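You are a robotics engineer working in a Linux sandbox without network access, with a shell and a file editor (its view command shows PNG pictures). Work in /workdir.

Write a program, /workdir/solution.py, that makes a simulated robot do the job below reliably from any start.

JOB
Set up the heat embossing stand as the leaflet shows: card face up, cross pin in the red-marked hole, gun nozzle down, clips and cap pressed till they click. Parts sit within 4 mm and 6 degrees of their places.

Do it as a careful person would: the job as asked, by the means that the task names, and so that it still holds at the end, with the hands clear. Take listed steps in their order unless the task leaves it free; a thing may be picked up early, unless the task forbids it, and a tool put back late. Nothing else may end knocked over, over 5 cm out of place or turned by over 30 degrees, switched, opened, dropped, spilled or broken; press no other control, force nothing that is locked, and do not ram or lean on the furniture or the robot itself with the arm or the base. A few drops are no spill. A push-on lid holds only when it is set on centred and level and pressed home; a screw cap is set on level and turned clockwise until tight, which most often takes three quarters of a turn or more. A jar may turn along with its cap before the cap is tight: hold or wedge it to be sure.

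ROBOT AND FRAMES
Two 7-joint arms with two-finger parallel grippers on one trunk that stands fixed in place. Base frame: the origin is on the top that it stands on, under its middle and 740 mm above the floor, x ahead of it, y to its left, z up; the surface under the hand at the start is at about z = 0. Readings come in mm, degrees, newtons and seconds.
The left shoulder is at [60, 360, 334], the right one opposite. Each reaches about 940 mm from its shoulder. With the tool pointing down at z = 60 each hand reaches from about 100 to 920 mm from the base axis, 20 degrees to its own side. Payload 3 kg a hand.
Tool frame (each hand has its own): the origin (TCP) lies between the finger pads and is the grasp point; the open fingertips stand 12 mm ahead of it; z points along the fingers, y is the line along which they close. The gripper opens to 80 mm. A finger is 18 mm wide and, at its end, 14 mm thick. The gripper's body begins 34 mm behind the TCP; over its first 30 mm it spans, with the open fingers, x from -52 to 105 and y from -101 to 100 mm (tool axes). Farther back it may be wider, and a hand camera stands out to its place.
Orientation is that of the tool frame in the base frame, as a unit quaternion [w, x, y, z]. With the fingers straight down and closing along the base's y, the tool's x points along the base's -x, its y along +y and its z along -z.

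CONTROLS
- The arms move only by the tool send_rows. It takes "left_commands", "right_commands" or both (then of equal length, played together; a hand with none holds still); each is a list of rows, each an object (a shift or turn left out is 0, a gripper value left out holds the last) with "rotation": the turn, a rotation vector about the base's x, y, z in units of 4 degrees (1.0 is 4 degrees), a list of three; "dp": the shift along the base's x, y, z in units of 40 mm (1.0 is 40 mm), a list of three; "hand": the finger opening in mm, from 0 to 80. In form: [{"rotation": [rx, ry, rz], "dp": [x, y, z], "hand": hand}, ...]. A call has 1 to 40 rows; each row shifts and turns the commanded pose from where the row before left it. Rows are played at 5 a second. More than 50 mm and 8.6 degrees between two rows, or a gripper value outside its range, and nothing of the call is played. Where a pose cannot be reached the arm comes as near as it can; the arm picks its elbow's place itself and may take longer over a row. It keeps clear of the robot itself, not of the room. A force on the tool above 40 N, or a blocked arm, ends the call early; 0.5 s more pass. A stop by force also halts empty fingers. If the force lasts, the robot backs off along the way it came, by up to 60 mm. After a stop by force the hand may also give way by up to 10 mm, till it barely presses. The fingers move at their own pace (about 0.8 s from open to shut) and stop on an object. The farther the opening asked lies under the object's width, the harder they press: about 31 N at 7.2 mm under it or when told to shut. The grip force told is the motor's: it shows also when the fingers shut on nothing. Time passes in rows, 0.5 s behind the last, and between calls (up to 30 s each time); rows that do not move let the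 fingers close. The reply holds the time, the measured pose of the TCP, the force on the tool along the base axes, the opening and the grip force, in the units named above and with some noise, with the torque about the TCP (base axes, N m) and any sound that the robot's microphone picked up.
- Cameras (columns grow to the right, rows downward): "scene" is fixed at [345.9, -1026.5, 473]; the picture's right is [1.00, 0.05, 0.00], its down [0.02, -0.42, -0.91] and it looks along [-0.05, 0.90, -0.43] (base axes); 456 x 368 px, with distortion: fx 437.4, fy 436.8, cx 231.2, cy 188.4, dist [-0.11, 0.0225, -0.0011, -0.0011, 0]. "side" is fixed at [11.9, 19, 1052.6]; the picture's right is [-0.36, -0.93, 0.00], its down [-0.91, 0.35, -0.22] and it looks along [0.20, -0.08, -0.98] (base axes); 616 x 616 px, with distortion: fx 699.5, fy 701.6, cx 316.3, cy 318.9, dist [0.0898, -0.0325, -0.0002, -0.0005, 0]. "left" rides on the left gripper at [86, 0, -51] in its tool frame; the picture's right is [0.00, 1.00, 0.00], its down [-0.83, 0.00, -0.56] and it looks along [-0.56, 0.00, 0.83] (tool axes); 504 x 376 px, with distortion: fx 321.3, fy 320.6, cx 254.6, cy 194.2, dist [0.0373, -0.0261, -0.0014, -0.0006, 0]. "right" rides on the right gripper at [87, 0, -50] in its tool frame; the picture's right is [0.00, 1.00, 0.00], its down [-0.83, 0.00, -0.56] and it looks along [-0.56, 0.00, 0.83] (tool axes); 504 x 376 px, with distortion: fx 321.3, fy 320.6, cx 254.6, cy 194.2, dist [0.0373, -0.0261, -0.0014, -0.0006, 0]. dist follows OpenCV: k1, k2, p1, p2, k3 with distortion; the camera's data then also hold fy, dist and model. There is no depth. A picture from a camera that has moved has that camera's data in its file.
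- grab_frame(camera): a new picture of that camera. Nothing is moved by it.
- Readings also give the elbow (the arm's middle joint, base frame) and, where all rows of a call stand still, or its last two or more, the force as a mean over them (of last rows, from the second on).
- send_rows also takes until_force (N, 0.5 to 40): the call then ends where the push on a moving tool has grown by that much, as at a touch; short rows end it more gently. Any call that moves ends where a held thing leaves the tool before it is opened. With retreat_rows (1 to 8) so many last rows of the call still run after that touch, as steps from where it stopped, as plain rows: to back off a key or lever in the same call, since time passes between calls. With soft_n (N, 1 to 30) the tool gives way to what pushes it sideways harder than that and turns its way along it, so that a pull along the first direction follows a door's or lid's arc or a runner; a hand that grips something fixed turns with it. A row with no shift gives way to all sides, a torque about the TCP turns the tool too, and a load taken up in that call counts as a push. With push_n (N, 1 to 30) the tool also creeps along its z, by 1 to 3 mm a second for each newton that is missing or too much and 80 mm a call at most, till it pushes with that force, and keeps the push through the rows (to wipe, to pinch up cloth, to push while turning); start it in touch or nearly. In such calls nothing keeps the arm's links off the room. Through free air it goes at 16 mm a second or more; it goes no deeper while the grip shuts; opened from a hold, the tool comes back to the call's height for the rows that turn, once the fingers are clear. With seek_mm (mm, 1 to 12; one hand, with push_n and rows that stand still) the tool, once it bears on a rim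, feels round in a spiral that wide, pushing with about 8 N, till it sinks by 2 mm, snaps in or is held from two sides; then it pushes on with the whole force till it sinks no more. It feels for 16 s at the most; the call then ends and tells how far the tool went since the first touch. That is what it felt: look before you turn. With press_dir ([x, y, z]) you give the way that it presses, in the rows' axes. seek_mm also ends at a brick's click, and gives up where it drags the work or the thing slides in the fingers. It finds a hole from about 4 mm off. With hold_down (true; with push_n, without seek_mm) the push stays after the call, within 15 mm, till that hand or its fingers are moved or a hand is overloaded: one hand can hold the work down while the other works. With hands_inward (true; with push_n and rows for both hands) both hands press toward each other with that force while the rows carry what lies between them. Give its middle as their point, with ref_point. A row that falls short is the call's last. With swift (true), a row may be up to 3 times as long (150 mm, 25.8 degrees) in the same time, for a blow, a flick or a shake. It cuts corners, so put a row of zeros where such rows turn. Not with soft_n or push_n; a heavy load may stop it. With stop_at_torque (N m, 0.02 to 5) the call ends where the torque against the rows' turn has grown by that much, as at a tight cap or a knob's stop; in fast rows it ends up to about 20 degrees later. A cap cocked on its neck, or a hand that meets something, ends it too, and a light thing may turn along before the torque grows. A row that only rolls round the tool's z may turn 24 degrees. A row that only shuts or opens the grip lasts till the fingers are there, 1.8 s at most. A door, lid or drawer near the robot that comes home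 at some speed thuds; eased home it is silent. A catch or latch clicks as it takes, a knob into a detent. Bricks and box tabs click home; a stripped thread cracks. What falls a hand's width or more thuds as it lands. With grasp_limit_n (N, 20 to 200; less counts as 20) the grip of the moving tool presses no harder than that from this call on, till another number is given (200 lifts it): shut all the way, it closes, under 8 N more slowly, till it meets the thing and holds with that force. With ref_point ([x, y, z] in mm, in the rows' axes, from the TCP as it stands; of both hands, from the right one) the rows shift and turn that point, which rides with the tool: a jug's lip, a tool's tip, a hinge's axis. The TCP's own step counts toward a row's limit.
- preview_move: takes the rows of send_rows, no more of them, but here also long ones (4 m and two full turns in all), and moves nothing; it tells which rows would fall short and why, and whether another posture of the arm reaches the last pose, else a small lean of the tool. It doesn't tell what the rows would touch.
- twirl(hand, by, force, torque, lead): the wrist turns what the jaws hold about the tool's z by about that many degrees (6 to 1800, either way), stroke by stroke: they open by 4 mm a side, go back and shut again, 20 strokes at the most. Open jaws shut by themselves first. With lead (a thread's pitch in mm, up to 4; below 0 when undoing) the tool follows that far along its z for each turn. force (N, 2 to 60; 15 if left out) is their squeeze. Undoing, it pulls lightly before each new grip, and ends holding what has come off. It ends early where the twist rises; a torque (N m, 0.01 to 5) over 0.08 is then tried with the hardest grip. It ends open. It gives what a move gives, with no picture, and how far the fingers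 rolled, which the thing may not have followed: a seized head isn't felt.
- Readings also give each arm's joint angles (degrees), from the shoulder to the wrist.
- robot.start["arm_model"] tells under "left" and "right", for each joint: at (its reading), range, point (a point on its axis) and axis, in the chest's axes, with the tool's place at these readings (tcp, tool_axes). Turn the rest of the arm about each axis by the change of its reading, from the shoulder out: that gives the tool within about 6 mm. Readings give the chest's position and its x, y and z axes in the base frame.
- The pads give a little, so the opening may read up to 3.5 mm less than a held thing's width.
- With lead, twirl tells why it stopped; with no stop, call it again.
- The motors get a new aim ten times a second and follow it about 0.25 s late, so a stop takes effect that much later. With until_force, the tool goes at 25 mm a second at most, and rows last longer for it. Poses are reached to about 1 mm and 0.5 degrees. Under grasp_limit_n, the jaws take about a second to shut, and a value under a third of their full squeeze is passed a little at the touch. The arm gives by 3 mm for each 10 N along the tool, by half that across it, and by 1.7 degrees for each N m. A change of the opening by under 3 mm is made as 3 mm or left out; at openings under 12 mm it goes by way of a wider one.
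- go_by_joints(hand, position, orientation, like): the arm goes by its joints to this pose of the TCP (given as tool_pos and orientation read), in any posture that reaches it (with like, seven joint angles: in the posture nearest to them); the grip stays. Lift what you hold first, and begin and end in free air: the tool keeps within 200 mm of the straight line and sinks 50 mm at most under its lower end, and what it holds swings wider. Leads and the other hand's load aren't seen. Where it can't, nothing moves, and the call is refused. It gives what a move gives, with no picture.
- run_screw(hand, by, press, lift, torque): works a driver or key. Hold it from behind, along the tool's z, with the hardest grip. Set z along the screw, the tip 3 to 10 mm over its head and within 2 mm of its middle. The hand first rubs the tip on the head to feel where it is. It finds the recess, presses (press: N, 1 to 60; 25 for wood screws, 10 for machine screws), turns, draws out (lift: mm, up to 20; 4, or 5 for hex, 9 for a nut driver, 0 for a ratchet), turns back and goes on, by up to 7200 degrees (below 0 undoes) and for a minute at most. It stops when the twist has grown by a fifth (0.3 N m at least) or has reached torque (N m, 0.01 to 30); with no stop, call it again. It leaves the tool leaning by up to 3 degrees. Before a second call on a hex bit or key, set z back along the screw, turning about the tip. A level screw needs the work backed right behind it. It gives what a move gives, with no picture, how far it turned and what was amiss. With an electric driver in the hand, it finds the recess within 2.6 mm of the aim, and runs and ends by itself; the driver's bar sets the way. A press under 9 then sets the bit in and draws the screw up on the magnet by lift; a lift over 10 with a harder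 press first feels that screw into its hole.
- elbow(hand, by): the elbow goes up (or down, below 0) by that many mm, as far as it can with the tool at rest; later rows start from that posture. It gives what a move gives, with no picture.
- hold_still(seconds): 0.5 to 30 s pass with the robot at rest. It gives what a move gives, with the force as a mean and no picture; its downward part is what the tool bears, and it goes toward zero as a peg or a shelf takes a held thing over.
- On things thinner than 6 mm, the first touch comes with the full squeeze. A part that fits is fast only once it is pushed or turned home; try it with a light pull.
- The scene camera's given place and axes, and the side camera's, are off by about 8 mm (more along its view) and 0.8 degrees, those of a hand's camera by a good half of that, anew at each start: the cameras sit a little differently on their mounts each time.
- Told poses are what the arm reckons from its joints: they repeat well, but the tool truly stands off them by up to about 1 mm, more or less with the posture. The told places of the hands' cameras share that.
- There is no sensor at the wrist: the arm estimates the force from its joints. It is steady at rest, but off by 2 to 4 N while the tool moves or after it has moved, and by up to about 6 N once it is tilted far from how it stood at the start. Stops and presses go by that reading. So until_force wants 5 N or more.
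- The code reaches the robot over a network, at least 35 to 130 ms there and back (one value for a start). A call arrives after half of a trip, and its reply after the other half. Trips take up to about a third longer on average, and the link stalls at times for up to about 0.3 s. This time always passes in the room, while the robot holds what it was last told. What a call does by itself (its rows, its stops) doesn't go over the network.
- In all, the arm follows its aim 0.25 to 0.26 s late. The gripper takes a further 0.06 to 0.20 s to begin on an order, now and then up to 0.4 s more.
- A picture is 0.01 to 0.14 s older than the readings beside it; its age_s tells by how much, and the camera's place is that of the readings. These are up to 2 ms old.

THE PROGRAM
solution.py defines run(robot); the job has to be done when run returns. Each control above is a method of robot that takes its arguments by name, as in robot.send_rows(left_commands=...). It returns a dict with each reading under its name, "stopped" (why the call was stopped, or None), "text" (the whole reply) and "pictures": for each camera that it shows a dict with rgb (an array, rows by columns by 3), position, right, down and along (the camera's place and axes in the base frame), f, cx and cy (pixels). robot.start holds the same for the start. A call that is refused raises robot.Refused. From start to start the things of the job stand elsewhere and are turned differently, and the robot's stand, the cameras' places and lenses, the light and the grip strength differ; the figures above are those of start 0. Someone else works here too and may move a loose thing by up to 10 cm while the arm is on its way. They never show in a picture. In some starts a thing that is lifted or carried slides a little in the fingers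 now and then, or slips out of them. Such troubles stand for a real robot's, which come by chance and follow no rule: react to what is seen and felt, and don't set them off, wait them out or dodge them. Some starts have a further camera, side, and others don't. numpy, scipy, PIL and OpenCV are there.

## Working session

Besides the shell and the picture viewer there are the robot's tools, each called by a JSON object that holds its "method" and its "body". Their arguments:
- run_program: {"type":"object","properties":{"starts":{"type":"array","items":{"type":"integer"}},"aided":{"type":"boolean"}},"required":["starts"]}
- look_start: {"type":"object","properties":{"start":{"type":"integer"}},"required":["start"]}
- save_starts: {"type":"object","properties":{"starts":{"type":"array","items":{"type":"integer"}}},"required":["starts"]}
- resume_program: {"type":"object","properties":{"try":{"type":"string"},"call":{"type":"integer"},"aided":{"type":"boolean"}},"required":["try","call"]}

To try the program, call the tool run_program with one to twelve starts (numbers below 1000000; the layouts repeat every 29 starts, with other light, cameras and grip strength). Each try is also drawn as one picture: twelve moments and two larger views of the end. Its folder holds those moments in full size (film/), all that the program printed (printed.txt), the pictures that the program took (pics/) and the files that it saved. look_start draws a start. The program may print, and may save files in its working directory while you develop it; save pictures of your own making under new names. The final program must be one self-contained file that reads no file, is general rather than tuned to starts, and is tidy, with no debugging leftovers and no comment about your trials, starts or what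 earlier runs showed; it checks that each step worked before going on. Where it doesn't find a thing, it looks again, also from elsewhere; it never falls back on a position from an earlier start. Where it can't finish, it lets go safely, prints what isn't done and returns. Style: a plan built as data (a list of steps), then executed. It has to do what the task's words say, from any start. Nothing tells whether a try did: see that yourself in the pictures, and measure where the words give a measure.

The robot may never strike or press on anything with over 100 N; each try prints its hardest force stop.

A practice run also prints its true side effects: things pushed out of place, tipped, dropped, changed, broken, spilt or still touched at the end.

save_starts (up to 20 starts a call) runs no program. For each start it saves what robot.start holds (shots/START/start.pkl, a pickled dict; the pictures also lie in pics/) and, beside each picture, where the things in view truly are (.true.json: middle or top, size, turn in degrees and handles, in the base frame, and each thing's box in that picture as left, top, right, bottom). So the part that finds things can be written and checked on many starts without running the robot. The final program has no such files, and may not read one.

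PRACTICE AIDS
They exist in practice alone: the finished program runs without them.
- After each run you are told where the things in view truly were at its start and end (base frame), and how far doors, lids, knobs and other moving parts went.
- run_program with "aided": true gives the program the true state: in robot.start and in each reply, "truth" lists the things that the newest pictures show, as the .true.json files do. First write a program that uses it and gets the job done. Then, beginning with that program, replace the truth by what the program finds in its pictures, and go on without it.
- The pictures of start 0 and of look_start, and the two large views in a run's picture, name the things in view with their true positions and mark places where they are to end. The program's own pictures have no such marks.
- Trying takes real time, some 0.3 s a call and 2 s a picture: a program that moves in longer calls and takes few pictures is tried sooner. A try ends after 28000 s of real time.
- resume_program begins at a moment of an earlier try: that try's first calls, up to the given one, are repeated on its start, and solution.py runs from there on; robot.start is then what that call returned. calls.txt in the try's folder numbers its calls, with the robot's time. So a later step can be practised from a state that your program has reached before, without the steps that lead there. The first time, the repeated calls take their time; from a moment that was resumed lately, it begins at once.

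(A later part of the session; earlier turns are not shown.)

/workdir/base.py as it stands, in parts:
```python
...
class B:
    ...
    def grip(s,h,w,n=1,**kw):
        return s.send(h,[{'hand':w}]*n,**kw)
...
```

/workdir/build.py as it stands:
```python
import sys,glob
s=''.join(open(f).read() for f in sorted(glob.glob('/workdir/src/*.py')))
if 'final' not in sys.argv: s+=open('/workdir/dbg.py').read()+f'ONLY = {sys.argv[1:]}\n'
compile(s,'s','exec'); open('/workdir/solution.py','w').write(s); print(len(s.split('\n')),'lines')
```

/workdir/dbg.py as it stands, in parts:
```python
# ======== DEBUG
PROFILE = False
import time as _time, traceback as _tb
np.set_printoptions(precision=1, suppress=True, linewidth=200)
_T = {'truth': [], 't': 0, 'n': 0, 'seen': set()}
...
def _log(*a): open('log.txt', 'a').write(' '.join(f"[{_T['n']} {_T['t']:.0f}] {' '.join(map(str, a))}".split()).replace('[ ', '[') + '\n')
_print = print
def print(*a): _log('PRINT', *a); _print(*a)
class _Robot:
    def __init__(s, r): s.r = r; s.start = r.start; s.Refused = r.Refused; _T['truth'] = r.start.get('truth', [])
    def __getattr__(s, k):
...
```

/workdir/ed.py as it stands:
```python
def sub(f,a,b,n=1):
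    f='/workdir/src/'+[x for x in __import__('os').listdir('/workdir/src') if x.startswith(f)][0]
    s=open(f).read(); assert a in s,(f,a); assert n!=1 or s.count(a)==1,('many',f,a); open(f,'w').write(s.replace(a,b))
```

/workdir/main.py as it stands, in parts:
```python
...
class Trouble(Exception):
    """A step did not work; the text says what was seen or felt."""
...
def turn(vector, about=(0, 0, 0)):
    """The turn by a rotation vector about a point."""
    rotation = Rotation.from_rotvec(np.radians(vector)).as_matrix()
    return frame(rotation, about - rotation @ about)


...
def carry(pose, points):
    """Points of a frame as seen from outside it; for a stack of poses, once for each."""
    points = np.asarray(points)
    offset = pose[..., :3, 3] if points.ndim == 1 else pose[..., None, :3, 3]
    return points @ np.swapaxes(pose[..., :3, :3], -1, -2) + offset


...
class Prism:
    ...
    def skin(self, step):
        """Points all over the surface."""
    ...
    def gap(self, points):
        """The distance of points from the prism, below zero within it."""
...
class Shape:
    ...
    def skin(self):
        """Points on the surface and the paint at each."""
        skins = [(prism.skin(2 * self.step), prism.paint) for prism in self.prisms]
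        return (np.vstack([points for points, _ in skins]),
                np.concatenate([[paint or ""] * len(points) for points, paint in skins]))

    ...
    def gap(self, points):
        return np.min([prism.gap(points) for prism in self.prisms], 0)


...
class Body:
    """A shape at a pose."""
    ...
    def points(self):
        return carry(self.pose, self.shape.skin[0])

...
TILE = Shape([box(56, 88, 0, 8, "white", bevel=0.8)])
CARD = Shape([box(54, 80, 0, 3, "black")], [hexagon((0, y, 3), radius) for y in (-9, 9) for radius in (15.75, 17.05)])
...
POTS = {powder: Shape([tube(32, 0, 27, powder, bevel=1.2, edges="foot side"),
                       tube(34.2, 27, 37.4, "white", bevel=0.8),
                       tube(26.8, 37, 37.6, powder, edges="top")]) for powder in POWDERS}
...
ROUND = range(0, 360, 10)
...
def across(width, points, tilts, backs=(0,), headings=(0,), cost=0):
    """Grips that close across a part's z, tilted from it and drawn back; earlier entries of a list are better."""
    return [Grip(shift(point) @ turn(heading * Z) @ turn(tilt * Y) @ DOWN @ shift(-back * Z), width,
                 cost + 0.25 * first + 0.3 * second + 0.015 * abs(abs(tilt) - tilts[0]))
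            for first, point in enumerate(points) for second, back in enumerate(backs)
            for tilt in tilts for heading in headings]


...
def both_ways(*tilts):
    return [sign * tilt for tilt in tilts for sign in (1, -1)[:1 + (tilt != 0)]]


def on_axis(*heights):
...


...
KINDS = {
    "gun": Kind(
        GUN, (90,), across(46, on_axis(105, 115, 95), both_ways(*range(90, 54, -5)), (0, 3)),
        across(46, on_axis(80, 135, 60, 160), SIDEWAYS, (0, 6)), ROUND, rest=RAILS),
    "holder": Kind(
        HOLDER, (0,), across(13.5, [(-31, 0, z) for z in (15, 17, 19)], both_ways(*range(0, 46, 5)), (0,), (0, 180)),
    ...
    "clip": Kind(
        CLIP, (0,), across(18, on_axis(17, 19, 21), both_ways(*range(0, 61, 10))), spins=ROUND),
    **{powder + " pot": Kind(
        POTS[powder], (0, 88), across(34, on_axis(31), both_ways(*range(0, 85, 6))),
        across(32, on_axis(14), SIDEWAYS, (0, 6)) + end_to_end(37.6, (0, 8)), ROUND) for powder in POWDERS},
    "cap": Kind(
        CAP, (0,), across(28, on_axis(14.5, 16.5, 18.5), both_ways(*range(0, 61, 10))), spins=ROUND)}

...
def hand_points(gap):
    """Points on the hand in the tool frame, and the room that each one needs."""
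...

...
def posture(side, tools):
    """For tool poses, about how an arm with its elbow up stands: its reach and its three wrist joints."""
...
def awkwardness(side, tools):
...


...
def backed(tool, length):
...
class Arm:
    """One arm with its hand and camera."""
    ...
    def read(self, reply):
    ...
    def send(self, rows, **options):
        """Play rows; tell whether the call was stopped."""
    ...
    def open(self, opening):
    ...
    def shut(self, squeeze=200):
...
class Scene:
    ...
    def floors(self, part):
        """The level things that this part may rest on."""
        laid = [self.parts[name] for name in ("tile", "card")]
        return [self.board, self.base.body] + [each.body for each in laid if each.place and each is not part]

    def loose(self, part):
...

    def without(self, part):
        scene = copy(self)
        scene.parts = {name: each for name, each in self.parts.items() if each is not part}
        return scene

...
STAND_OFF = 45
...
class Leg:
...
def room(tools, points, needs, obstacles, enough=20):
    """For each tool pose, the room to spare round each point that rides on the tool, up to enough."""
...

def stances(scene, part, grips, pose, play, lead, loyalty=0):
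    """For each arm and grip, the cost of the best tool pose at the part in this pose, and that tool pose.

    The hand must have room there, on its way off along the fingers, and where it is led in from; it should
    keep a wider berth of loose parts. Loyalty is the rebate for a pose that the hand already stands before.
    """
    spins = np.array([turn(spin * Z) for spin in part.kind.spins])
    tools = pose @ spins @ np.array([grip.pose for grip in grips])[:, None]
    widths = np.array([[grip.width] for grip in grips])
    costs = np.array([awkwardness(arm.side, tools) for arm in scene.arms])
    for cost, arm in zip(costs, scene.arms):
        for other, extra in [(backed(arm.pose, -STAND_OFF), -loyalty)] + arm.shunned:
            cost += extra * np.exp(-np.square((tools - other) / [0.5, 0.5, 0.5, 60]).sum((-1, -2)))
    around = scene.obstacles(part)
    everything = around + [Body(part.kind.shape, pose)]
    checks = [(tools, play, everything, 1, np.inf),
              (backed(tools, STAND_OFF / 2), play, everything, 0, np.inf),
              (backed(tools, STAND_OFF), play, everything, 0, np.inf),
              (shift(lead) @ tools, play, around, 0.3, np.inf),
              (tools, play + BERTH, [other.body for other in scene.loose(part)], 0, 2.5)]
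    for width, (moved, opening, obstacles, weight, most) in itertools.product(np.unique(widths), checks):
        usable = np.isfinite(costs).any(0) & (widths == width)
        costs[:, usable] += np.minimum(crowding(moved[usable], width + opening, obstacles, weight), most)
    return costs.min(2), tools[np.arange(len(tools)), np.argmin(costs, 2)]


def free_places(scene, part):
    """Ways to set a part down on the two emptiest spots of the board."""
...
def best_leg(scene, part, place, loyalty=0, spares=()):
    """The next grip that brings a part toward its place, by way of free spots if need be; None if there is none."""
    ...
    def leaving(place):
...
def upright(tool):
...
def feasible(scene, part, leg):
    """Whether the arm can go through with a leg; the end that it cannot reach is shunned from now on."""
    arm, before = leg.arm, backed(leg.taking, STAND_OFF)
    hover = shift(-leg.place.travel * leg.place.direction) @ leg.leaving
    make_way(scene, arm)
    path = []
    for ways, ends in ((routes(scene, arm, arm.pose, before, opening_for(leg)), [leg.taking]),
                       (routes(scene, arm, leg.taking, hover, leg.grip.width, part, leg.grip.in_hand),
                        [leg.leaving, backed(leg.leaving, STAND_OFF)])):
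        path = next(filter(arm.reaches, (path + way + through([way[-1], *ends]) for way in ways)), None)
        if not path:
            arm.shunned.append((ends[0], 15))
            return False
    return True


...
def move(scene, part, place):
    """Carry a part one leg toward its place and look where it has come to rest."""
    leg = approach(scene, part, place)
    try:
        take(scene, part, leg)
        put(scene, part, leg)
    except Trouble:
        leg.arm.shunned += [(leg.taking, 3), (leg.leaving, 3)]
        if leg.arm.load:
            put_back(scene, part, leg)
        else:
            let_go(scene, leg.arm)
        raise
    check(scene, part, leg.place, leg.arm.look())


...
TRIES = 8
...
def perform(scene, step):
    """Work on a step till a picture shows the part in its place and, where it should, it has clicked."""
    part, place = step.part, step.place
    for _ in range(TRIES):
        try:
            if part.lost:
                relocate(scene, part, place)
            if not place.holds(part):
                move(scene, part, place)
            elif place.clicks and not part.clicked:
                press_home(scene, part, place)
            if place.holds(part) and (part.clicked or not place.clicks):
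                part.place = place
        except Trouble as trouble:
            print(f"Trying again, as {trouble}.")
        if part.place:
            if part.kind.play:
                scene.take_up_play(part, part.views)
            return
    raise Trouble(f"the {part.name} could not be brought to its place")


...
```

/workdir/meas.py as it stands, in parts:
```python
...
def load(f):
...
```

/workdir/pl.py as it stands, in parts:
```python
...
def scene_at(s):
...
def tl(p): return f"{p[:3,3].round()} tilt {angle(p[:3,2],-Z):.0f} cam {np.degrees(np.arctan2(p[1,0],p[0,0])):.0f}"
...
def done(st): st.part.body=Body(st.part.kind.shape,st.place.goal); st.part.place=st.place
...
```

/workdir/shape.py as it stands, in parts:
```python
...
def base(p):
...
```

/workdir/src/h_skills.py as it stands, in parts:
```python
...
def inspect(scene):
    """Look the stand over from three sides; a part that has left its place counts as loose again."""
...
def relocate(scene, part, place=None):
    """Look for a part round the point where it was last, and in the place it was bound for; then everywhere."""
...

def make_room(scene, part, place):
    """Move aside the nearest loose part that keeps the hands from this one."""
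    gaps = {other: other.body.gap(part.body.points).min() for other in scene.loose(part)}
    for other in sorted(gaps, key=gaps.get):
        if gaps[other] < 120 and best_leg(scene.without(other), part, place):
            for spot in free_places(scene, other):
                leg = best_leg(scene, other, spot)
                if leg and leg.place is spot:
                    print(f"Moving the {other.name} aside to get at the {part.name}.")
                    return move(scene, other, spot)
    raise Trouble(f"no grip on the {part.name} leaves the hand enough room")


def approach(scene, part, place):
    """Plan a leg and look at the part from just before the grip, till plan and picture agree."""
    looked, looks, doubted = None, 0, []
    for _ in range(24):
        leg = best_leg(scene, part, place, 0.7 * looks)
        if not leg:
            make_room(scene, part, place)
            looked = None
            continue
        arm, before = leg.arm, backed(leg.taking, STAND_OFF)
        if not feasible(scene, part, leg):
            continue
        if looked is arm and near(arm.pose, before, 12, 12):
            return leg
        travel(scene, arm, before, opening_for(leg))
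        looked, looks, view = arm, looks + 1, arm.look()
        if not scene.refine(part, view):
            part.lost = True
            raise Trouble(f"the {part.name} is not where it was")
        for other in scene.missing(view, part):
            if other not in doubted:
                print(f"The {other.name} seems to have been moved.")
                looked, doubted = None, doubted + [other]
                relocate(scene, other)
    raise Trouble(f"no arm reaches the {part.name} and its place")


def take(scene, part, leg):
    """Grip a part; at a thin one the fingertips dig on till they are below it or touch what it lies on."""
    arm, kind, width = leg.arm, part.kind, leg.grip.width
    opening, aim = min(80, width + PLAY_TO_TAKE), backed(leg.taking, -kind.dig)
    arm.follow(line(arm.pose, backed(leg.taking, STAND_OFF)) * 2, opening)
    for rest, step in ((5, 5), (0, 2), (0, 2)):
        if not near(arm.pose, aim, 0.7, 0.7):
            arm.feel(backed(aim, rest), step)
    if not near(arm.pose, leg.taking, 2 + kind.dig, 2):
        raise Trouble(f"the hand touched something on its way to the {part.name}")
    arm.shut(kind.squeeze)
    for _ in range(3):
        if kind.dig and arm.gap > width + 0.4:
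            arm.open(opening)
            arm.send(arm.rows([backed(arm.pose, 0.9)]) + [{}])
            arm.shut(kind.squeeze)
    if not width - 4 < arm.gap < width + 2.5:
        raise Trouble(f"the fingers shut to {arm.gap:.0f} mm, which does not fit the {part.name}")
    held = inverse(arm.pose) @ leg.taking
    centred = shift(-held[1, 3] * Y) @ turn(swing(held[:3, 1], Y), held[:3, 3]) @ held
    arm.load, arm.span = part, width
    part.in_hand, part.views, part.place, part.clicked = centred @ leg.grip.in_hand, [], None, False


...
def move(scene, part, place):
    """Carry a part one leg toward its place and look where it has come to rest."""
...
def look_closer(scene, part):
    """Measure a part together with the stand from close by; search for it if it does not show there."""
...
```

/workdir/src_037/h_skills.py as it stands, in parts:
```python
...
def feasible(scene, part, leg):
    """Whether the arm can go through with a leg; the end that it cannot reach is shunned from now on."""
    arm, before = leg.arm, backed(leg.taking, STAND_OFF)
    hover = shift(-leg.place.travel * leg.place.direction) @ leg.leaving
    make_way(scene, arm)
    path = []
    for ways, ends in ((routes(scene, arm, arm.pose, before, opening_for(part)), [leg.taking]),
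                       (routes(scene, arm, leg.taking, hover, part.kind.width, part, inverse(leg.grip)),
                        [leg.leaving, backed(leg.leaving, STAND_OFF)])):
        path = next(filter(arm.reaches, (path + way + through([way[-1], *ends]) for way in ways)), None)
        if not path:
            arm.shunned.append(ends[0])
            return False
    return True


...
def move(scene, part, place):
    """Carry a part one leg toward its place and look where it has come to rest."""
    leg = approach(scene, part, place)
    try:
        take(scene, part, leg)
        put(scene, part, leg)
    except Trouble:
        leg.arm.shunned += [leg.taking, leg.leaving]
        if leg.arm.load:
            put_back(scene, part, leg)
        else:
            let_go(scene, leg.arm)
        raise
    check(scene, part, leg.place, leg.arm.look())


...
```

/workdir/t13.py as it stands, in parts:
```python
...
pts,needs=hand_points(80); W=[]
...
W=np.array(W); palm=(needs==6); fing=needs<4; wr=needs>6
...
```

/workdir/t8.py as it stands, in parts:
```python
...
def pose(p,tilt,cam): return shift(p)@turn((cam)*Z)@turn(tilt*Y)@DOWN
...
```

```bash
cd /workdir && cat >> t13.py <<'E'
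r=np.hypot(W[...,0],W[...,1]); r2=np.where(wr,r+8,r); i=r2.argmin(1); rm=r[np.arange(len(i)),i]; P=pts[i]; zz=W[np.arange(len(i)),i,2]
cls=np.where(wr[i],'wrist',np.where(fing[i],'finger',np.where(P[:,0]>60,'camera',np.where(P[:,0]<-40,'back',np.where(abs(P[:,1])>85,'corner','flat')))))
for c in np.unique(cls):
    m=(cls==c)&(rm<130); print(c,m.sum(),np.percentile(rm[m],[0,10,50,90,100]).round())
az=np.degrees(np.arctan2(W[np.arange(len(i)),i,1],W[np.arange(len(i)),i,0]))
for k in np.flatnonzero((cls=='back')&(rm<130)): print(P[k].round(),round(rm[k]),'z',round(zz[k]),'az',round(az[k]),end=' | ')
E
python3 t13.py | tail -8;  grep -E "leg second|preview" runs/037_start24/log.txt | sed -n '1,32p' | sed -E 's/preview_move right hand would fall short = //; s/the arm would meet the robot.s body//' | cut -c1-110
```

```text
other 182 [-33. -93. -60.] [ 114. -255.  157.] 21
other 196 [-53. -10. -46.] [  40. -293.   99.] 28
back 45 [102. 104. 106. 108. 116.]
camera 50 [ 87.  95. 103. 106. 123.]
corner 170 [ 87.  94.  99. 103. 117.]
finger 27 [ 93.  97. 106. 107. 122.]
flat 5 [ 98. 100. 108. 109. 109.]
[-53.  10. -46.] 106 z 64 az -42 | [-53.  10. -46.] 106 z 128 az -44 | [-53. -10. -86.] 105 z 95 az -26 | [-53.   0. -46.] 116 z 85 az -70 | [-53.  10. -73.] 106 z 112 az -67 | [-53.  10. -46.] 106 z 91 az -44 | [-53.   0. -46.] 106 z 50 az -49 | [-53. -10. -86.] 107 z 145 az -87 | [-53. -10. -46.] 105 z 135 az -15 | [-53.  10. -46.] 106 z 79 az -15 | [-53.   0. -46.] 105 z 120 az -61 | [-53. -10. -46.] 107 z 88 az -38 | [-53. -10. -46.] 116 z 110 az -10 | [-53. -10. -46.] 106 z 92 az -10 | [-53. -10. -46.] 106 z 69 az -75 | [-53.  10. -59.] 103 z 100 az -16 | [-53. -10. -86.] 106 z 90 az -16 | [-53.  10. -46.] 108 z 121 az -56 | [-53. -10. -46.] 107 z 101 az -12 | [-53. -10. -46.]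 107 z 76 az -1 | [-53. -10. -46.] 107 z 75 az -38 | [-53.  10. -46.] 105 z 72 az -16 | [-53.  10. -46.] 106 z 115 az -48 | [-53. -10. -46.] 104 z 94 az -17 | [-53. -10. -46.] 106 z 65 az -67 | [-53.  10. -46.] 102 z 73 az -11 | [-53. -10. -59.] 105 z 56 az -74 | [-53. -10. -46.] 106 z 92 az -33 | [-53. -10. -46.] 107 z 68 az -25 | [-53.  10. -46.] 108 z 100 az -40 | [-53.  10. -46.] 107 z 94 az -13 | [-53. -10. -46.] 106 z 128 az -17 | [-53.  10. -86.] 104 z 103 az -69 | [-53.  10. -86.] 106 z 95 az -45 | [-53. -10. -46.] 107 z 79 az -53 | [-53.  10. -46.] 106 z 80 az -48 | [-53. -10. -73.] 107 z 120 az -60 | [-53. -10. -46.] 104 z 71 az -67 | [-53.  10. -46.] 105 z 73 az -41 | [-53.  10. -46.] 107 z 76 az -46 | [-53.  10. -46.] 104 z 70 az -44 | [-53. -10. -46.] 108 z 78 az -63 | [-53. -10. -46.] 105 z 101 az -19 | [-53.   0. -46.] 103 z 95 az -8 | [-53.  10. -46.] 105 z 76 az -50 | [302 432] leg second clip right [159. 281. 25.] tilt 29 cam -37 -> [352. -12. 53.] tilt 40 cam -180 1.3s
[303 432] row 13 (row 13: ; short by 31.0 mm and 0.0 degrees; no clear posture reaches the last pose from here
[304 432] row 16 (row 16: ; short by 31.0 mm and 0.0 degrees; no clear posture reaches the last pose from here
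[305 432] row 19 (row 19: ; short by 31.0 mm and 0.0 degrees; no clear posture reaches the last pose from here
[306 432] row 33 (row 33: ; short by 31.0 mm and 0.0 degrees; no clear posture reaches the last pose from here
[307 432] row 21 (row 21: ; short by 30.0 mm and 0.0 degrees; no clear posture reaches the last pose from here
[308 432] row 23 (row 23: ; short by 31.0 mm and 0.0 degrees; no clear posture reaches the last pose from here
[308 432] leg second clip right [159. 281. 25.] tilt 29 cam -37 -> [352. -12. 53.] tilt 40 cam -180 1.3s
[309 432] row 13 (row 13: ; short by 31.0 mm and 0.0 degrees; no clear posture reaches the last pose from here
[310 432] row 16 (row 16: ; short by 31.0 mm and 0.0 degrees; no clear posture reaches the last pose from here
[311 432] row 19 (row 19: ; short by 31.0 mm and 0.0 degrees; no clear posture reaches the last pose from here
[312 432] row 33 (row 33: ; short by 31.0 mm and 0.0 degrees; no clear posture reaches the last pose from here
[313 432] row 21 (row 21: ; short by 30.0 mm and 0.0 degrees; no clear posture reaches the last pose from here
[314 432] row 23 (row 23: ; short by 31.0 mm and 0.0 degrees; no clear posture reaches the last pose from here
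[314 432] leg second clip right [159. 281. 25.] tilt 29 cam -37 -> [352. -12. 53.] tilt 40 cam -180 1.3s
[315 432] row 13 (row 13: ; short by 31.0 mm and 0.0 degrees; no clear posture reaches the last pose from here
[316 432] row 16 (row 16: ; short by 31.0 mm and 0.0 degrees; no clear posture reaches the last pose from here
[317 432] row 19 (row 19: ; short by 31.0 mm and 0.0 degrees; no clear posture reaches the last pose from here
[318 432] row 33 (row 33: ; short by 31.0 mm and 0.0 degrees; no clear posture reaches the last pose from here
[319 432] row 21 (row 21: ; short by 30.0 mm and 0.0 degrees; no clear posture reaches the last pose from here
[320 432] row 23 (row 23: ; short by 31.0 mm and 0.0 degrees; no clear posture reaches the last pose from here
[320 432] leg second clip right [159. 281. 25.] tilt 29 cam -37 -> [352. -12. 53.] tilt 40 cam -180 1.2s
[321 432] row 13 (row 13: ; short by 31.0 mm and 0.0 degrees; no clear posture reaches the last pose from here
[322 432] row 16 (row 16: ; short by 31.0 mm and 0.0 degrees; no clear posture reaches the last pose from here
[323 432] row 19 (row 19: ; short by 31.0 mm and 0.0 degrees; no clear posture reaches the last pose from here
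[324 432] row 33 (row 33: ; short by 31.0 mm and 0.0 degrees; no clear posture reaches the last pose from here
[325 432] row 21 (row 21: ; short by 30.0 mm and 0.0 degrees; no clear posture reaches the last pose from here
[326 432] row 23 (row 23: ; short by 31.0 mm and 0.0 degrees; no clear posture reaches the last pose from here
[326 432] leg second clip right [159. 281. 25.] tilt 29 cam -37 -> [352. -12. 53.] tilt 40 cam -180 1.2s
[327 432] row 13 (row 13: ; short by 31.0 mm and 0.0 degrees; no clear posture reaches the last pose from here
[328 432] row 16 (row 16: ; short by 31.0 mm and 0.0 degrees; no clear posture reaches the last pose from here
[329 432] row 19 (row 19: ; short by 31.0 mm and 0.0 degrees; no clear posture reaches the last pose from here
```

```bash
cd /workdir && python3 - <<'E'
from ed import sub
sub('b','''both_ways(*range(0, 61, 10))), spins=ROUND),
    **''','''both_ways(*range(0, 61, 10))),
        across(18, on_axis(15, 13), both_ways(*range(0, 70, 3)), (5, 8)), ROUND),
    **''')
sub('b','''both_ways(*range(0, 61, 10))), spins=ROUND)}''','''both_ways(*range(0, 61, 10))),
        across(28, on_axis(10, 13), both_ways(*range(0, 70, 3)), (6, 9)), ROUND)}''')
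sub('g','''            cost += extra * np.exp(-np.square((tools - other) / [0.5, 0.5, 0.5, 60]).sum((-1, -2)))''',
'''            apart = np.square((tools - other) / [0.5, 0.5, 0.5, 60]).sum((-1, -2))
            cost += extra * np.exp(-apart) + 5 * max(extra, 0) * np.exp(-25 * apart)''')
sub('h','arm.shunned.append((ends[0], 15))','arm.shunned.append(ends[0])')
sub('h','[(leg.taking, 3), (leg.leaving, 3)]','[leg.taking, leg.leaving]')
sub('g','''        for other, extra in [(backed(arm.pose, -STAND_OFF), -loyalty)] + arm.shunned:
            apart = np.square((tools - other) / [0.5, 0.5, 0.5, 60]).sum((-1, -2))
            cost += extra * np.exp(-apart) + 5 * max(extra, 0) * np.exp(-25 * apart)''','''        cost -= loyalty * kinship(tools, backed(arm.pose, -STAND_OFF))
        for failed in arm.shunned:
            cost += 3 * kinship(tools, failed) + 15 * kinship(tools, failed) ** 25''')
sub('g','''def stances(''','''def kinship(tools, other):
    """One for tool poses that equal the other, fading within some 20 degrees or 60 mm."""
    return np.exp(-np.square((tools - other) / [0.5, 0.5, 0.5, 60]).sum((-1, -2)))


def stances(''')
E
cat > pl2.py <<'E'
from pl import *
for s in map(int,sys.argv[2:]):
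    sc,plan=scene_at(s)
    for st in plan:
        if sys.argv[1] in st.part.name:
            for n in range(4):
                t=time.time(); l=best_leg(sc,st.part,st.place)
                if not l: print(s,st.part.name,'none'); break
                print(s,st.part.name,l.arm.name,tl(l.taking),'->',tl(l.leaving),l.grip.width,'spare'*(l.grip not in st.part.kind.grips),f'{time.time()-t:.0f}s')
                st.part.body=Body(st.part.kind.shape,l.leaving@l.grip.in_hand)
                if l.place is st.place: break
        done(st)
E
python3 pl2.py clip 24; python3 pl2.py pot 19 22 12
```

```text
24 first clip right [117. 205.  19.] tilt 20 cam -30 -> [ 352. -118.   53.] tilt 20 cam 0 18  1s
24 second clip none
19 gold pot left [ 248. -183.   40.] tilt 0 cam 60 -> [ 330. -237.   54.] tilt 0 cam 70 34  1s
19 copper pot left [122. -75.  17.] tilt 4 cam 2 -> [453. 163.  26.] tilt 4 cam -135 34  1s
19 copper pot left [453. 163.  26.] tilt 46 cam -135 -> [ 380. -237.   54.] tilt 42 cam 30 34  0s
19 silver pot left [ 133. -197.   25.] tilt 10 cam 90 -> [446. 156.  34.] tilt 10 cam 45 37.6 spare 2s
19 silver pot right [436. 163.  26.] tilt 46 cam -45 -> [ 430. -237.   54.] tilt 42 cam -50 34  0s
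22 gold pot left [133. -39.  22.] tilt 14 cam -4 -> [449. 290.  31.] tilt 17 cam 47 32 spare 3s
22 gold pot right [435. 277.  26.] tilt 22 cam -135 -> [ 330. -136.   53.] tilt 66 cam 120 34  1s
22 copper pot left [ 128. -159.   31.] tilt 0 cam 50 -> [ 380. -136.   53.] tilt 0 cam 50 34  1s
22 silver pot right [201.  53.  40.] tilt 6 cam -70 -> [ 430. -136.   53.] tilt 6 cam -130 34  1s
12 gold pot left [ 299. -107.   40.] tilt 12 cam 40 -> [ 381. -286.   54.] tilt 12 cam 100 34  1s
12 copper pot left [ 190. -307.   22.] tilt 26 cam 5 -> [488. 105.  31.] tilt 26 cam 180 32 spare 3s
12 copper pot right [508. 105.  26.] tilt 28 cam -0 -> [ 431. -286.   54.] tilt 60 cam 140 34  0s
12 silver pot left [ 249. -224.   40.] tilt 18 cam 50 -> [ 481. -286.   54.] tilt 18 cam 130 34  1s
```

```bash
cd /workdir && cat > t15.py <<'E'
from pl import *
sc,plan=scene_at(24)
for st in plan:
    if 'second' in st.part.name: break
    done(st)
p=st.part; G=p.kind.spares
spins=np.array([turn(s*Z) for s in ROUND]); T=(p.body.pose@spins@np.array([g.pose for g in G])[:,None]).reshape(-1,4,4)
pts,needs=hand_points(30)
def sp(o): return np.concatenate([(room(t,pts,needs,o,5)+needs).min(1) for t in np.array_split(T,40)])
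a=sp([sc.walls[6-1]]); b=sp([TABLE,sc.board]); c=sp([p.body]); aw=awkwardness(-1,T)
for i in np.argsort(-np.minimum(np.minimum(a-2,b-2),c))[:12]: print(tl(T[i]),a[i].round(1),b[i].round(1),c[i].round(1),aw[i].round(1),posture(-1,T[i]))
print(sc.board.points[:,:2].min(0),sc.board.points[:,:2].max(0))
E
python3 t15.py
```

```text
[162. 276.  28.] tilt 35 cam -34 5.2 4.8 2.8 2.6 (np.float64(491.6373658137162), np.float64(30.659181288901582), np.float64(-8.235513531482496), np.float64(-39.66493701818928))
[163. 277.  28.] tilt 33 cam -26 7.3 6.2 2.7 1.6 (np.float64(503.71723181950233), np.float64(37.28560323052754), np.float64(6.00151598590692), np.float64(-53.59462487000857))
[163. 278.  28.] tilt 29 cam -19 5.4 8.0 2.7 1.3 (np.float64(521.5411328966228), np.float64(35.2617457554303), np.float64(17.570835726126266), np.float64(-59.678080148286995))
[164. 277.  28.] tilt 32 cam -18 9.0 6.1 2.5 1.2 (np.float64(522.6634227061023), np.float64(39.77610859055661), np.float64(20.145069523314675), np.float64(-63.702586534307116))
[164. 279.  28.] tilt 29 cam -12 6.7 7.2 2.5 1.3 (np.float64(545.7552573751867), np.float64(36.01510612203562), np.float64(31.104313123107726), np.float64(-68.1395476000961))
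[165. 280.  28.] tilt 30 cam -5 5.8 5.5 2.4 1.4 (np.float64(575.539957742175), np.float64(34.894467154192085), np.float64(44.44084080523514), np.float64(-74.7036413694458))
[164. 280.  28.] tilt 27 cam -5 4.2 5.3 2.5 1.4 (np.float64(572.0458157150211), np.float64(31.83297195009003), np.float64(41.83069674956182), np.float64(-72.21529889909347))
[164. 278.  28.] tilt 32 cam -11 9.3 3.8 2.4 1.2 (np.float64(548.2191085704869), np.float64(39.63898007661214), np.float64(33.81775551895816), np.float64(-71.28204371190992))
[162. 277.  28.] tilt 30 cam -27 3.5 6.5 2.8 1.8 (np.float64(503.7520411670318), np.float64(31.667447963260607), np.float64(3.8961174908954126), np.float64(-48.51811052146462))
[164. 279.  28.] tilt 26 cam -12 3.3 7.0 2.7 1.3 (np.float64(543.6622907489674), np.float64(32.258695943314926), np.float64(28.64354600843234), np.float64(-64.9171931269971))
[163. 277.  26.] tilt 30 cam -27 4.2 4.7 1.2 1.8 (np.float64(504.4881306687456), np.float64(31.76829189258772), np.float64(3.8678856729803286), np.float64(-48.69545837460029))
[164. 278.  26.] tilt 29 cam -19 6.0 6.3 1.1 1.3 (np.float64(522.2394357919502), np.float64(35.325218425934374), np.float64(17.541869563172906), np.float64(-59.827963758039516))
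[ 168.95 -490.28] [500.08 290.15]
```

```bash
cd /workdir && python3 - <<'E'
from ed import sub
sub('b','''    It rests at one of its leans, at first perhaps on a rest, and looks the same after any of its spins.
    Its spare grips serve where the usual ones have no room. In the stand it has some play and may sag.
''','''    It lies at one of its leans, at first perhaps on a rest, and looks the same after any of its spins.
    Let go at one of its tips, it settles upright. Its spare grips serve where the usual ones have no room.
    In the stand it may have play and sag.
''')
sub('b','''    squeeze: float = 200
''','''    tips: tuple = ()
    squeeze: float = 200
''')
sub('b','(5, 8)), ROUND),','(5, 8)), ROUND, (30,)),')
sub('b','(6, 9)), ROUND)}','(6, 9)), ROUND, (30,))}')
sub('g','for lean in part.kind.leans:','for lean in part.kind.leans + part.kind.tips:')
E
python3 pl2.py clip 24; (python3 mc.py 1 0 2 4 6 8 10 12 14 16 > /tmp/mc1.txt 2>&1 & sleep 2; python3 mc.py 2 18 19 20 21 22 23 24 25 26 27 > /tmp/mc2.txt 2>&1 &) ; sleep 500; wc -l /tmp/mc?.txt
```

```text
24 first clip right [117. 205.  19.] tilt 20 cam -30 -> [ 352. -118.   53.] tilt 20 cam 0 18  1s
24 second clip right [164. 277.  28.] tilt 32 cam -18 -> [446. 205.  38.] tilt 27 cam -77 18 spare 26s
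24 second clip left [444. 210.  34.] tilt 26 cam 149 -> [352. -12.  53.] tilt 10 cam 70 18  1s
  320 /tmp/mc1.txt
  354 /tmp/mc2.txt
  674 total
```

```bash
cd /workdir && sleep 20; cat /tmp/mc1.txt /tmp/mc2.txt | awk '{k=$2" "$3" "$4; n[k]++; if($5<1){ if($0~/ROOM/) r[k]++; else f[k]++}} END{for(k in n) if(f[k]+r[k]) print k, n[k], "room",r[k]+0,"fail",f[k]+0}' | sort;  cat /tmp/mc1.txt /tmp/mc2.txt | awk '$5<1' | grep -v ROOM | cut -c1-135 | sort -k2,2 | head -50
```

```text
cap drop 0 38 room 0 fail 2
card drop 0 35 room 0 fail 2
column drop 90 37 room 0 fail 1
column moved 90 19 room 0 fail 2
copper_pot drop 88 12 room 0 fail 1
first_clip moved 0 19 room 0 fail 2
gun drop 90 34 room 0 fail 1
pin drop 90 38 room 1 fail 12
pin moved 90 19 room 1 fail 0
2 cap drop 0 0 [451. -37.  30.] [21. 63.] base:-0 card*:9 tile*:8 column*:11 second clip*:25
20 cap drop 0 0 [438. -47.  31.] [57.  3.] base:-0 card*:44 tile*:43 column*:8 first clip*:57 silver pot*:59
24 card drop 0 0 [338.  46.  10.] [-41. 146.] base:2 holder:0 tile*:41 column:53
27 card drop 0 0 [353. 101.  10.] [-28. 151.] base:9 holder:2 tile*:46 column:38
20 column drop 90 0 [488.  63.  19.] [107. 113.] base:23
25 column moved 90 0 [542.  33.  19.] [112. 133.] base:20
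27 column moved 90 0 [489.  72.  19.] [108. 122.] base:15
10 copper_pot drop 88 0 [ 361. -148.   39.] [-69. -47.] base:0 card*:19 tile*:16 first clip*:14 gold pot*:12 silver pot:23
10 first_clip moved 0 0 [167. 307.   9.] [-263.  408.] 
22 first_clip moved 0 0 [167. 417.   9.] [-213.  467.] 
6 gun drop 90 0 [ 453. -237.   32.] [  25. -136.] base:2 gold pot*:14 copper pot*:12 silver pot*:11
0 pin drop 90 0 [ 420. -209.   32.] [39. -8.] base:-0 card*:12 tile*:11 column*:18 first clip*:26 silver pot*:46
10 pin drop 90 0 [ 458. -148.   32.] [ 28. -48.] base:0 card*:33 tile*:29 first clip*:18 gold pot*:52 copper pot*:26 silver pot*:6
10 pin drop 90 0 [ 463. -140.   32.] [ 33. -39.] base:0 card*:19 tile*:16 column*:47 first clip*:18 copper pot*:34 silver pot*:15
16 pin drop 90 0 [ 444. -104.   31.] [13. -4.] base:0 card*:11 tile*:7 column*:20 first clip*:15 second clip*:60 copper pot*:39 silver 
18 pin drop 90 0 [ 429. -244.   18.] [  -1. -143.] base:20 gun:26 gold pot*:43 copper pot*:34 silver pot*:38
21 pin drop 90 0 [ 416. -242.   18.] [ -13. -142.] base:17 gun:38 gold pot*:40 copper pot*:30 silver pot*:42
24 pin drop 90 0 [ 386. -228.   18.] [   7. -128.] base:0 gun:37 gold pot*:38 copper pot*:20 silver pot*:18
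25 pin drop 90 0 [ 492. -117.   32.] [ 63. -17.] base:-0 card*:36 tile*:34 column*:35 first clip*:45 copper pot*:52 silver pot*:43
27 pin drop 90 0 [ 383. -198.   18.] [   3. -148.] base:17 gun:24 gold pot*:38 copper pot*:34 silver pot*:54
27 pin drop 90 0 [419. -92.  32.] [ 38. -42.] base:0 card*:44 tile*:40 column*:52 first clip*:32 gold pot*:53 copper pot*:12 silver pot
4 pin drop 90 0 [ 424. -188.   18.] [  -6. -137.] base:12 gun:35 gold pot*:38 copper pot*:26 silver pot*:34
8 pin drop 90 0 [ 472. -137.   32.] [ 41. -37.] base:0 card*:45 tile*:41 column*:40 first clip*:39 gold pot*:59 copper pot*:20 silver p
```

```bash
cd /workdir && python3 - <<'E'
from ed import sub
s=open('src/h_skills.py').read()
a=s.index('def make_room('); b=s.index('def approach(')
s=s[:a]+'''def make_room(scene, part, place):
    """Move aside one of the fewest parts that keep the hands from this one; a pot may even leave its ring for it."""
    points = np.vstack([part.body.points, carry(place.goal, part.kind.shape.skin[0])])
    gaps = {other: other.body.gap(points).min() for other in scene.parts.values()
            if not (other.lost or other is part) and (not other.place or other.kind.shape in POTS.values())}
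    blockers = sorted((other for other in gaps if gaps[other] < 100), key=lambda other: (not other.place, -gaps[other]))
    if blockers and best_leg(scene.without(blockers), part, place):
        for other in blockers:
            fewer = [each for each in blockers if each is not other]
            if fewer and best_leg(scene.without(fewer), part, place):
                blockers = fewer
        for other in blockers[::-1]:
            for spot in free_places(scene, other):
                leg = best_leg(scene, other, spot)
                if leg and leg.place is spot:
                    print(f"Moving the {other.name} aside to get at the {part.name}.")
                    return move(scene, other, spot)
    raise Trouble(f"no grip on the {part.name} leaves the hand enough room")


'''+s[b:]
open('src/h_skills.py','w').write(s)
sub('f','''    def without(self, part):
        scene = copy(self)
        scene.parts = {name: each for name, each in self.parts.items() if each is not part}
''','''    def without(self, parts):
        scene = copy(self)
        scene.parts = {name: each for name, each in self.parts.items() if each not in parts}
''')
sub('f','''        laid = [self.parts[name] for name in ("tile", "card")]
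        return [self.board, self.base.body] + [each.body for each in laid if each.place and each is not part]
''','''        return [self.board, self.base.body] + [each.body for each in self.parts.values()
                                               if each.place and each.kind.shape in (TILE, CARD) and each is not part]
''')
sub('i','''    for _ in range(TRIES):
        try:
            if part.lost:
                relocate(scene, part, place)
''','''    doubtful = False
    for _ in range(TRIES):
        try:
            if part.lost:
                relocate(scene, part, place)
            elif doubtful:
                look_closer(scene, part)
            doubtful = False
''')
sub('i','''            print(f"Trying again, as {trouble}.")
''','''            print(f"Trying again, as {trouble}.")
            doubtful = True
''')
sub('i','''    for _ in range(3):
        for step in plan:
            if not step.part.place:
                perform(scene, step)
        inspect(scene)
        if all(step.part.place for step in plan):
            return
''','''    for _ in range(2 * len(plan)):
        if all(step.part.place for step in plan):
            inspect(scene)
        undone = [step for step in plan if not step.part.place]
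        if not undone:
            return
        perform(scene, undone[0])
''')
s=open('dbg.py').read()
s=s.replace("PROFILE = False","PROFILE = False\nDROPS = 0")
s+='''_follow = Arm.follow
def _dropping(arm, poses, opening=None):
    import inspect as _i
    if 'drops' not in _T:
        rng = _T['rng'] = np.random.default_rng(int(abs(arm.robot.start['left_tool_pos'][1]) * 10) + DROPS)
        pool = DROP_POOL or list(KINDS); _T['drops'] = list(rng.choice(pool, min(DROPS, len(pool)), replace=False)); DROPS and _log('PRINT drops', *_T['drops'])
    key = arm.load and arm.load.name.replace('first ', '').replace('second ', '')
    if key in _T['drops'] and len(poses) > 3 and 'travel' in [f.function for f in _i.stack()[:4]]:
        _T['drops'].remove(key); k = _T['rng'].integers(1, len(poses) + 1); _follow(arm, poses[:k]); part = arm.load
        _log('PRINT forced drop', key, (arm.pose @ part.in_hand)[:3, 3].round())
        arm.load = None; arm.send([{'hand': arm.gap + 6}, {}, {}, {}]); arm.load = part; arm.shut()
        return _follow(arm, poses[k:] or poses[-1:])
    _follow(arm, poses, opening)
Arm.follow = _dropping
DROP_POOL = []
'''
open('dbg.py','w').write(s)
E
python3 build.py
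```

```text
1983 lines
```

{"method": "run_program", "body": {"starts": [12,18,19,22,24], "aided": true}}

```text
start 12: the program ran to its end; ended at 699 s after 521 calls; force stops 0; side effects: none; picture: runs/039_start12/film.png
truly, at the start (base frame, mm): gold powder pot middle [298.0, -107.0, 28.0], turned -70.0 degrees; copper powder pot middle [182.0, -308.0, 17.0], turned -87.0 degrees; silver powder pot middle [248.0, -224.0, 28.0], turned 170.0 degrees; white tile middle [495.0, 57.0, 13.0], turned 179.0 degrees; powdered card middle [380.0, 105.0, 20.0], turned -90.0 degrees; square column middle [490.0, -15.0, 88.0], turned -90.0 degrees; cross pin middle [406.0, -388.0, 18.0], turned 152.0 degrees; holder arm middle [372.0, -5.0, 25.0], turned -90.0 degrees; cordless heat gun middle [496.0, -460.0, 32.0], turned -180.0 degrees; red clip middle [177.0, 85.0, 9.0], turned -76.0 degrees; red clip middle [291.0, 106.0, 18.0], turned -73.0 degrees; column cap middle [324.0, -218.0, 17.0], turned 0.0 degrees; heat stand leaflet middle [679.0, -175.0, 133.0], turned -92.0 degrees; stand base middle [430.0, -200.0, 31.0], turned -90.0 degrees; napkin middle [431.0, 361.0, 27.0], its own corners [[329.0, 467.0, 45.0], [367.0, 330.0, 0.0], [522.0, 266.0, 8.0], [581.0, 347.0, 15.0]], 23% lying open; purple project board middle [385.0, -200.0, 16.0], turned -90.0 degrees
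truly, at the end (base frame, mm): gold powder pot middle [381.0, -286.0, 42.0], turned -10.0 degrees; copper powder pot middle [431.0, -285.0, 42.0], turned -159.0 degrees; silver powder pot middle [480.0, -285.0, 42.0], turned -101.0 degrees; white tile middle [403.0, -164.0, 27.0], turned -90.0 degrees; powdered card middle [402.0, -164.0, 33.0], turned -90.0 degrees; square column middle [476.0, -165.0, 102.0], turned -90.0 degrees; cross pin middle [476.0, -171.0, 110.0], turned -1.0 degrees; holder arm middle [432.0, -165.0, 126.0], turned -90.0 degrees; cordless heat gun middle [397.0, -165.0, 175.0], turned -92.0 degrees; red clip middle [402.0, -218.0, 44.0], turned 164.0 degrees; red clip middle [402.0, -112.0, 44.0], turned -123.0 degrees; column cap middle [474.0, -165.0, 181.0], turned 40.0 degrees
Trying again, as the left arm was stopped on its way.
Trying again, as the left arm was stopped on its way.
Trying again, as the left arm was stopped on its way.
The stand is set up.

start 18: the program ran to its end; ended at 587 s after 448 calls; force stops 0; side effects: none; picture: runs/039_start18/film.png
truly, at the start (base frame, mm): gold powder pot middle [282.0, -141.0, 28.0], turned 27.0 degrees; copper powder pot middle [197.0, -168.0, 19.0], turned 154.0 degrees; silver powder pot middle [272.0, -205.0, 28.0], turned 13.0 degrees; white tile middle [504.0, 280.0, 13.0], turned -22.0 degrees; powdered card middle [380.0, 205.0, 20.0], turned -90.0 degrees; square column middle [490.0, 85.0, 88.0], turned -90.0 degrees; cross pin middle [405.0, -288.0, 18.0], turned 152.0 degrees; holder arm middle [372.0, 95.0, 25.0], turned -90.0 degrees; cordless heat gun middle [496.0, -360.0, 32.0], turned -180.0 degrees; red clip middle [171.0,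 237.0, 9.0], turned 16.0 degrees; red clip middle [285.0, 191.0, 18.0], turned 47.0 degrees; column cap middle [213.0, 43.0, 14.0], turned -144.0 degrees; heat stand leaflet middle [669.0, -22.0, 133.0], turned -91.0 degrees; stand base middle [430.0, -100.0, 31.0], turned -90.0 degrees; purple project board middle [385.0, -100.0, 16.0], turned -90.0 degrees; napkin middle [431.0, 461.0, 27.0], its own corners [[329.0, 567.0, 45.0], [367.0, 430.0, 0.0], [522.0, 365.0, 8.0], [581.0, 446.0, 15.0]], 23% lying open
truly, at the end (base frame, mm): gold powder pot middle [380.0, -186.0, 42.0], turned 36.0 degrees; copper powder pot middle [430.0, -187.0, 42.0], turned 144.0 degrees; silver powder pot middle [481.0, -187.0, 42.0], turned 83.0 degrees; white tile middle [402.0, -64.0, 27.0], turned -90.0 degrees; powdered card middle [403.0, -65.0, 33.0], turned -90.0 degrees; square column middle [476.0, -65.0, 102.0], turned -90.0 degrees; cross pin middle [476.0, -71.0, 110.0], turned -179.0 degrees; holder arm middle [432.0, -65.0, 126.0], turned -90.0 degrees; cordless heat gun middle [397.0, -65.0, 175.0], turned -72.0 degrees; red clip middle [402.0, -118.0, 44.0], turned 16.0 degrees; red clip middle [402.0, -12.0, 44.0], turned 23.0 degrees; column cap middle [474.0, -65.0, 181.0], turned 81.0 degrees
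The stand is set up.

start 19: the program ran to its end; ended at 755 s after 561 calls; force stops 0; side effects: none; picture: runs/039_start19/film.png
truly, at the start (base frame, mm): gold powder pot middle [248.0, -182.0, 28.0], turned -160.0 degrees; copper powder pot middle [134.0, -74.0, 17.0], turned -105.0 degrees; silver powder pot middle [132.0, -198.0, 17.0], turned 85.0 degrees; white tile middle [514.0, 122.0, 11.0], turned -166.0 degrees; powdered card middle [330.0, 155.0, 20.0], turned -90.0 degrees; square column middle [440.0, 35.0, 88.0], turned -90.0 degrees; cross pin middle [355.0, -338.0, 18.0], turned 152.0 degrees; holder arm middle [322.0, 45.0, 25.0], turned -90.0 degrees; cordless heat gun middle [446.0, -410.0, 32.0], turned -180.0 degrees; red clip middle [210.0, 174.0, 18.0], turned 28.0 degrees; red clip middle [210.0, 63.0, 18.0], turned -62.0 degrees; column cap middle [208.0, -17.0, 17.0], turned 39.0 degrees; heat stand leaflet middle [615.0, -153.0, 133.0], turned -90.0 degrees; stand base middle [380.0, -150.0, 31.0], turned -90.0 degrees; napkin middle [381.0, 411.0, 27.0], its own corners [[279.0, 517.0, 45.0], [317.0, 380.0, 0.0], [472.0, 315.0, 8.0], [531.0, 396.0, 15.0]], 23% lying open; purple project board middle [335.0, -150.0, 16.0], turned -90.0 degrees
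truly, at the end (base frame, mm): gold powder pot middle [330.0, -236.0, 42.0], turned -160.0 degrees; copper powder pot middle [380.0, -237.0, 42.0], turned -141.0 degrees; silver powder pot middle [430.0, -235.0, 42.0], turned -23.0 degrees; white tile middle [353.0, -115.0, 27.0], turned 90.0 degrees; powdered card middle [353.0, -114.0, 33.0], turned -90.0 degrees; square column middle [426.0, -115.0, 102.0], turned -90.0 degrees; cross pin middle [426.0, -120.0, 110.0], turned -180.0 degrees; holder arm middle [382.0, -115.0, 126.0], turned -90.0 degrees; cordless heat gun middle [347.0, -115.0, 175.0], turned -91.0 degrees; red clip middle [352.0, -62.0, 44.0], turned -6.0 degrees; red clip middle [352.0, -168.0, 44.0], turned -162.0 degrees; column cap middle [424.0, -115.0, 181.0], turned 29.0 degrees
Trying again, as the tile has left the fingers.
The stand is set up.

start 22: the program ran to its end; ended at 613 s after 449 calls; force stops 0; side effects: none; picture: runs/039_start22/film.png
truly, at the start (base frame, mm): gold powder pot middle [126.0, -38.0, 17.0], turned -90.0 degrees; copper powder pot middle [128.0, -159.0, 19.0], turned -79.0 degrees; silver powder pot middle [201.0, 53.0, 28.0], turned 169.0 degrees; white tile middle [469.0, 310.0, 13.0], turned -69.0 degrees; powdered card middle [330.0, 255.0, 20.0], turned -90.0 degrees; square column middle [440.0, 135.0, 88.0], turned -90.0 degrees; cross pin middle [355.0, -238.0, 18.0], turned 152.0 degrees; holder arm middle [322.0, 145.0, 25.0], turned -90.0 degrees; cordless heat gun middle [446.0, -310.0, 32.0], turned -180.0 degrees; red clip middle [213.0, 206.0, 18.0], turned -67.0 degrees; red clip middle [184.0, 329.0, 18.0], turned -65.0 degrees; column cap middle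 [204.0, 132.0, 17.0], turned 33.0 degrees; heat stand leaflet middle [629.0, 37.0, 133.0], turned -90.0 degrees; stand base middle [380.0, -50.0, 31.0], turned -90.0 degrees; purple project board middle [335.0, -50.0, 16.0], turned -90.0 degrees; napkin middle [381.0, 511.0, 27.0], its own corners [[279.0, 617.0, 45.0], [317.0, 480.0, 0.0], [472.0, 415.0, 8.0], [531.0, 496.0, 15.0]], 23% lying open
truly, at the end (base frame, mm): gold powder pot middle [330.0, -136.0, 42.0], turned -103.0 degrees; copper powder pot middle [380.0, -135.0, 42.0], turned -79.0 degrees; silver powder pot middle [431.0, -135.0, 42.0], turned 110.0 degrees; white tile middle [353.0, -15.0, 27.0], turned -90.0 degrees; powdered card middle [353.0, -14.0, 33.0], turned -90.0 degrees; square column middle [426.0, -15.0, 102.0], turned -90.0 degrees; cross pin middle [426.0, -21.0, 110.0], turned -179.0 degrees; holder arm middle [382.0, -15.0, 126.0], turned -90.0 degrees; cordless heat gun middle [347.0, -15.0, 175.0], turned -62.0 degrees; red clip middle [352.0, 38.0, 44.0], turned -88.0 degrees; red clip middle [352.0, -68.0, 44.0], turned -68.0 degrees; column cap middle [424.0, -15.0, 181.0], turned 3.0 degrees
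The stand is set up.

start 24: the program ran to its end; ended at 616 s after 437 calls; force stops 0; side effects: none; picture: runs/039_start24/film.png
truly, at the start (base frame, mm): gold powder pot middle [244.0, -89.0, 28.0], turned 35.0 degrees; copper powder pot middle [245.0, -199.0, 28.0], turned -155.0 degrees; silver powder pot middle [146.0, -78.0, 19.0], turned -100.0 degrees; white tile middle [407.0, 223.0, 13.0], turned 105.0 degrees; powdered card middle [330.0, 205.0, 20.0], turned -90.0 degrees; square column middle [440.0, 85.0, 88.0], turned -90.0 degrees; cross pin middle [355.0, -288.0, 18.0], turned 152.0 degrees; holder arm middle [322.0, 95.0, 25.0], turned -90.0 degrees; cordless heat gun middle [446.0, -360.0, 32.0], turned -180.0 degrees; red clip middle [117.0, 205.0, 9.0], turned -67.0 degrees; red clip middle [164.0, 280.0, 16.0], turned 170.0 degrees; column cap middle [160.0, 74.0, 13.0], turned -92.0 degrees; heat stand leaflet middle [620.0, -122.0, 133.0], turned -90.0 degrees; stand base middle [380.0, -100.0, 31.0], turned -90.0 degrees; purple project board middle [335.0, -100.0, 16.0], turned -90.0 degrees; napkin middle [381.0, 461.0, 27.0], its own corners [[279.0, 567.0, 45.0], [317.0, 430.0, 0.0], [472.0, 365.0, 8.0], [531.0, 446.0, 15.0]], 23% lying open
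truly, at the end (base frame, mm): gold powder pot middle [331.0, -186.0, 42.0], turned 35.0 degrees; copper powder pot middle [381.0, -186.0, 42.0], turned -165.0 degrees; silver powder pot middle [430.0, -186.0, 42.0], turned -139.0 degrees; white tile middle [352.0, -65.0, 27.0], turned 90.0 degrees; powdered card middle [352.0, -65.0, 33.0], turned -90.0 degrees; square column middle [426.0, -65.0, 102.0], turned -90.0 degrees; cross pin middle [426.0, -71.0, 110.0], turned -1.0 degrees; holder arm middle [382.0, -65.0, 126.0], turned -90.0 degrees; cordless heat gun middle [347.0, -65.0, 175.0], turned -81.0 degrees; red clip middle [352.0, -118.0, 44.0], turned -37.0 degrees; red clip middle [352.0, -12.0, 44.0], turned 109.0 degrees; column cap middle [424.0, -65.0, 181.0], turned 178.0 degrees
The stand is set up.
```

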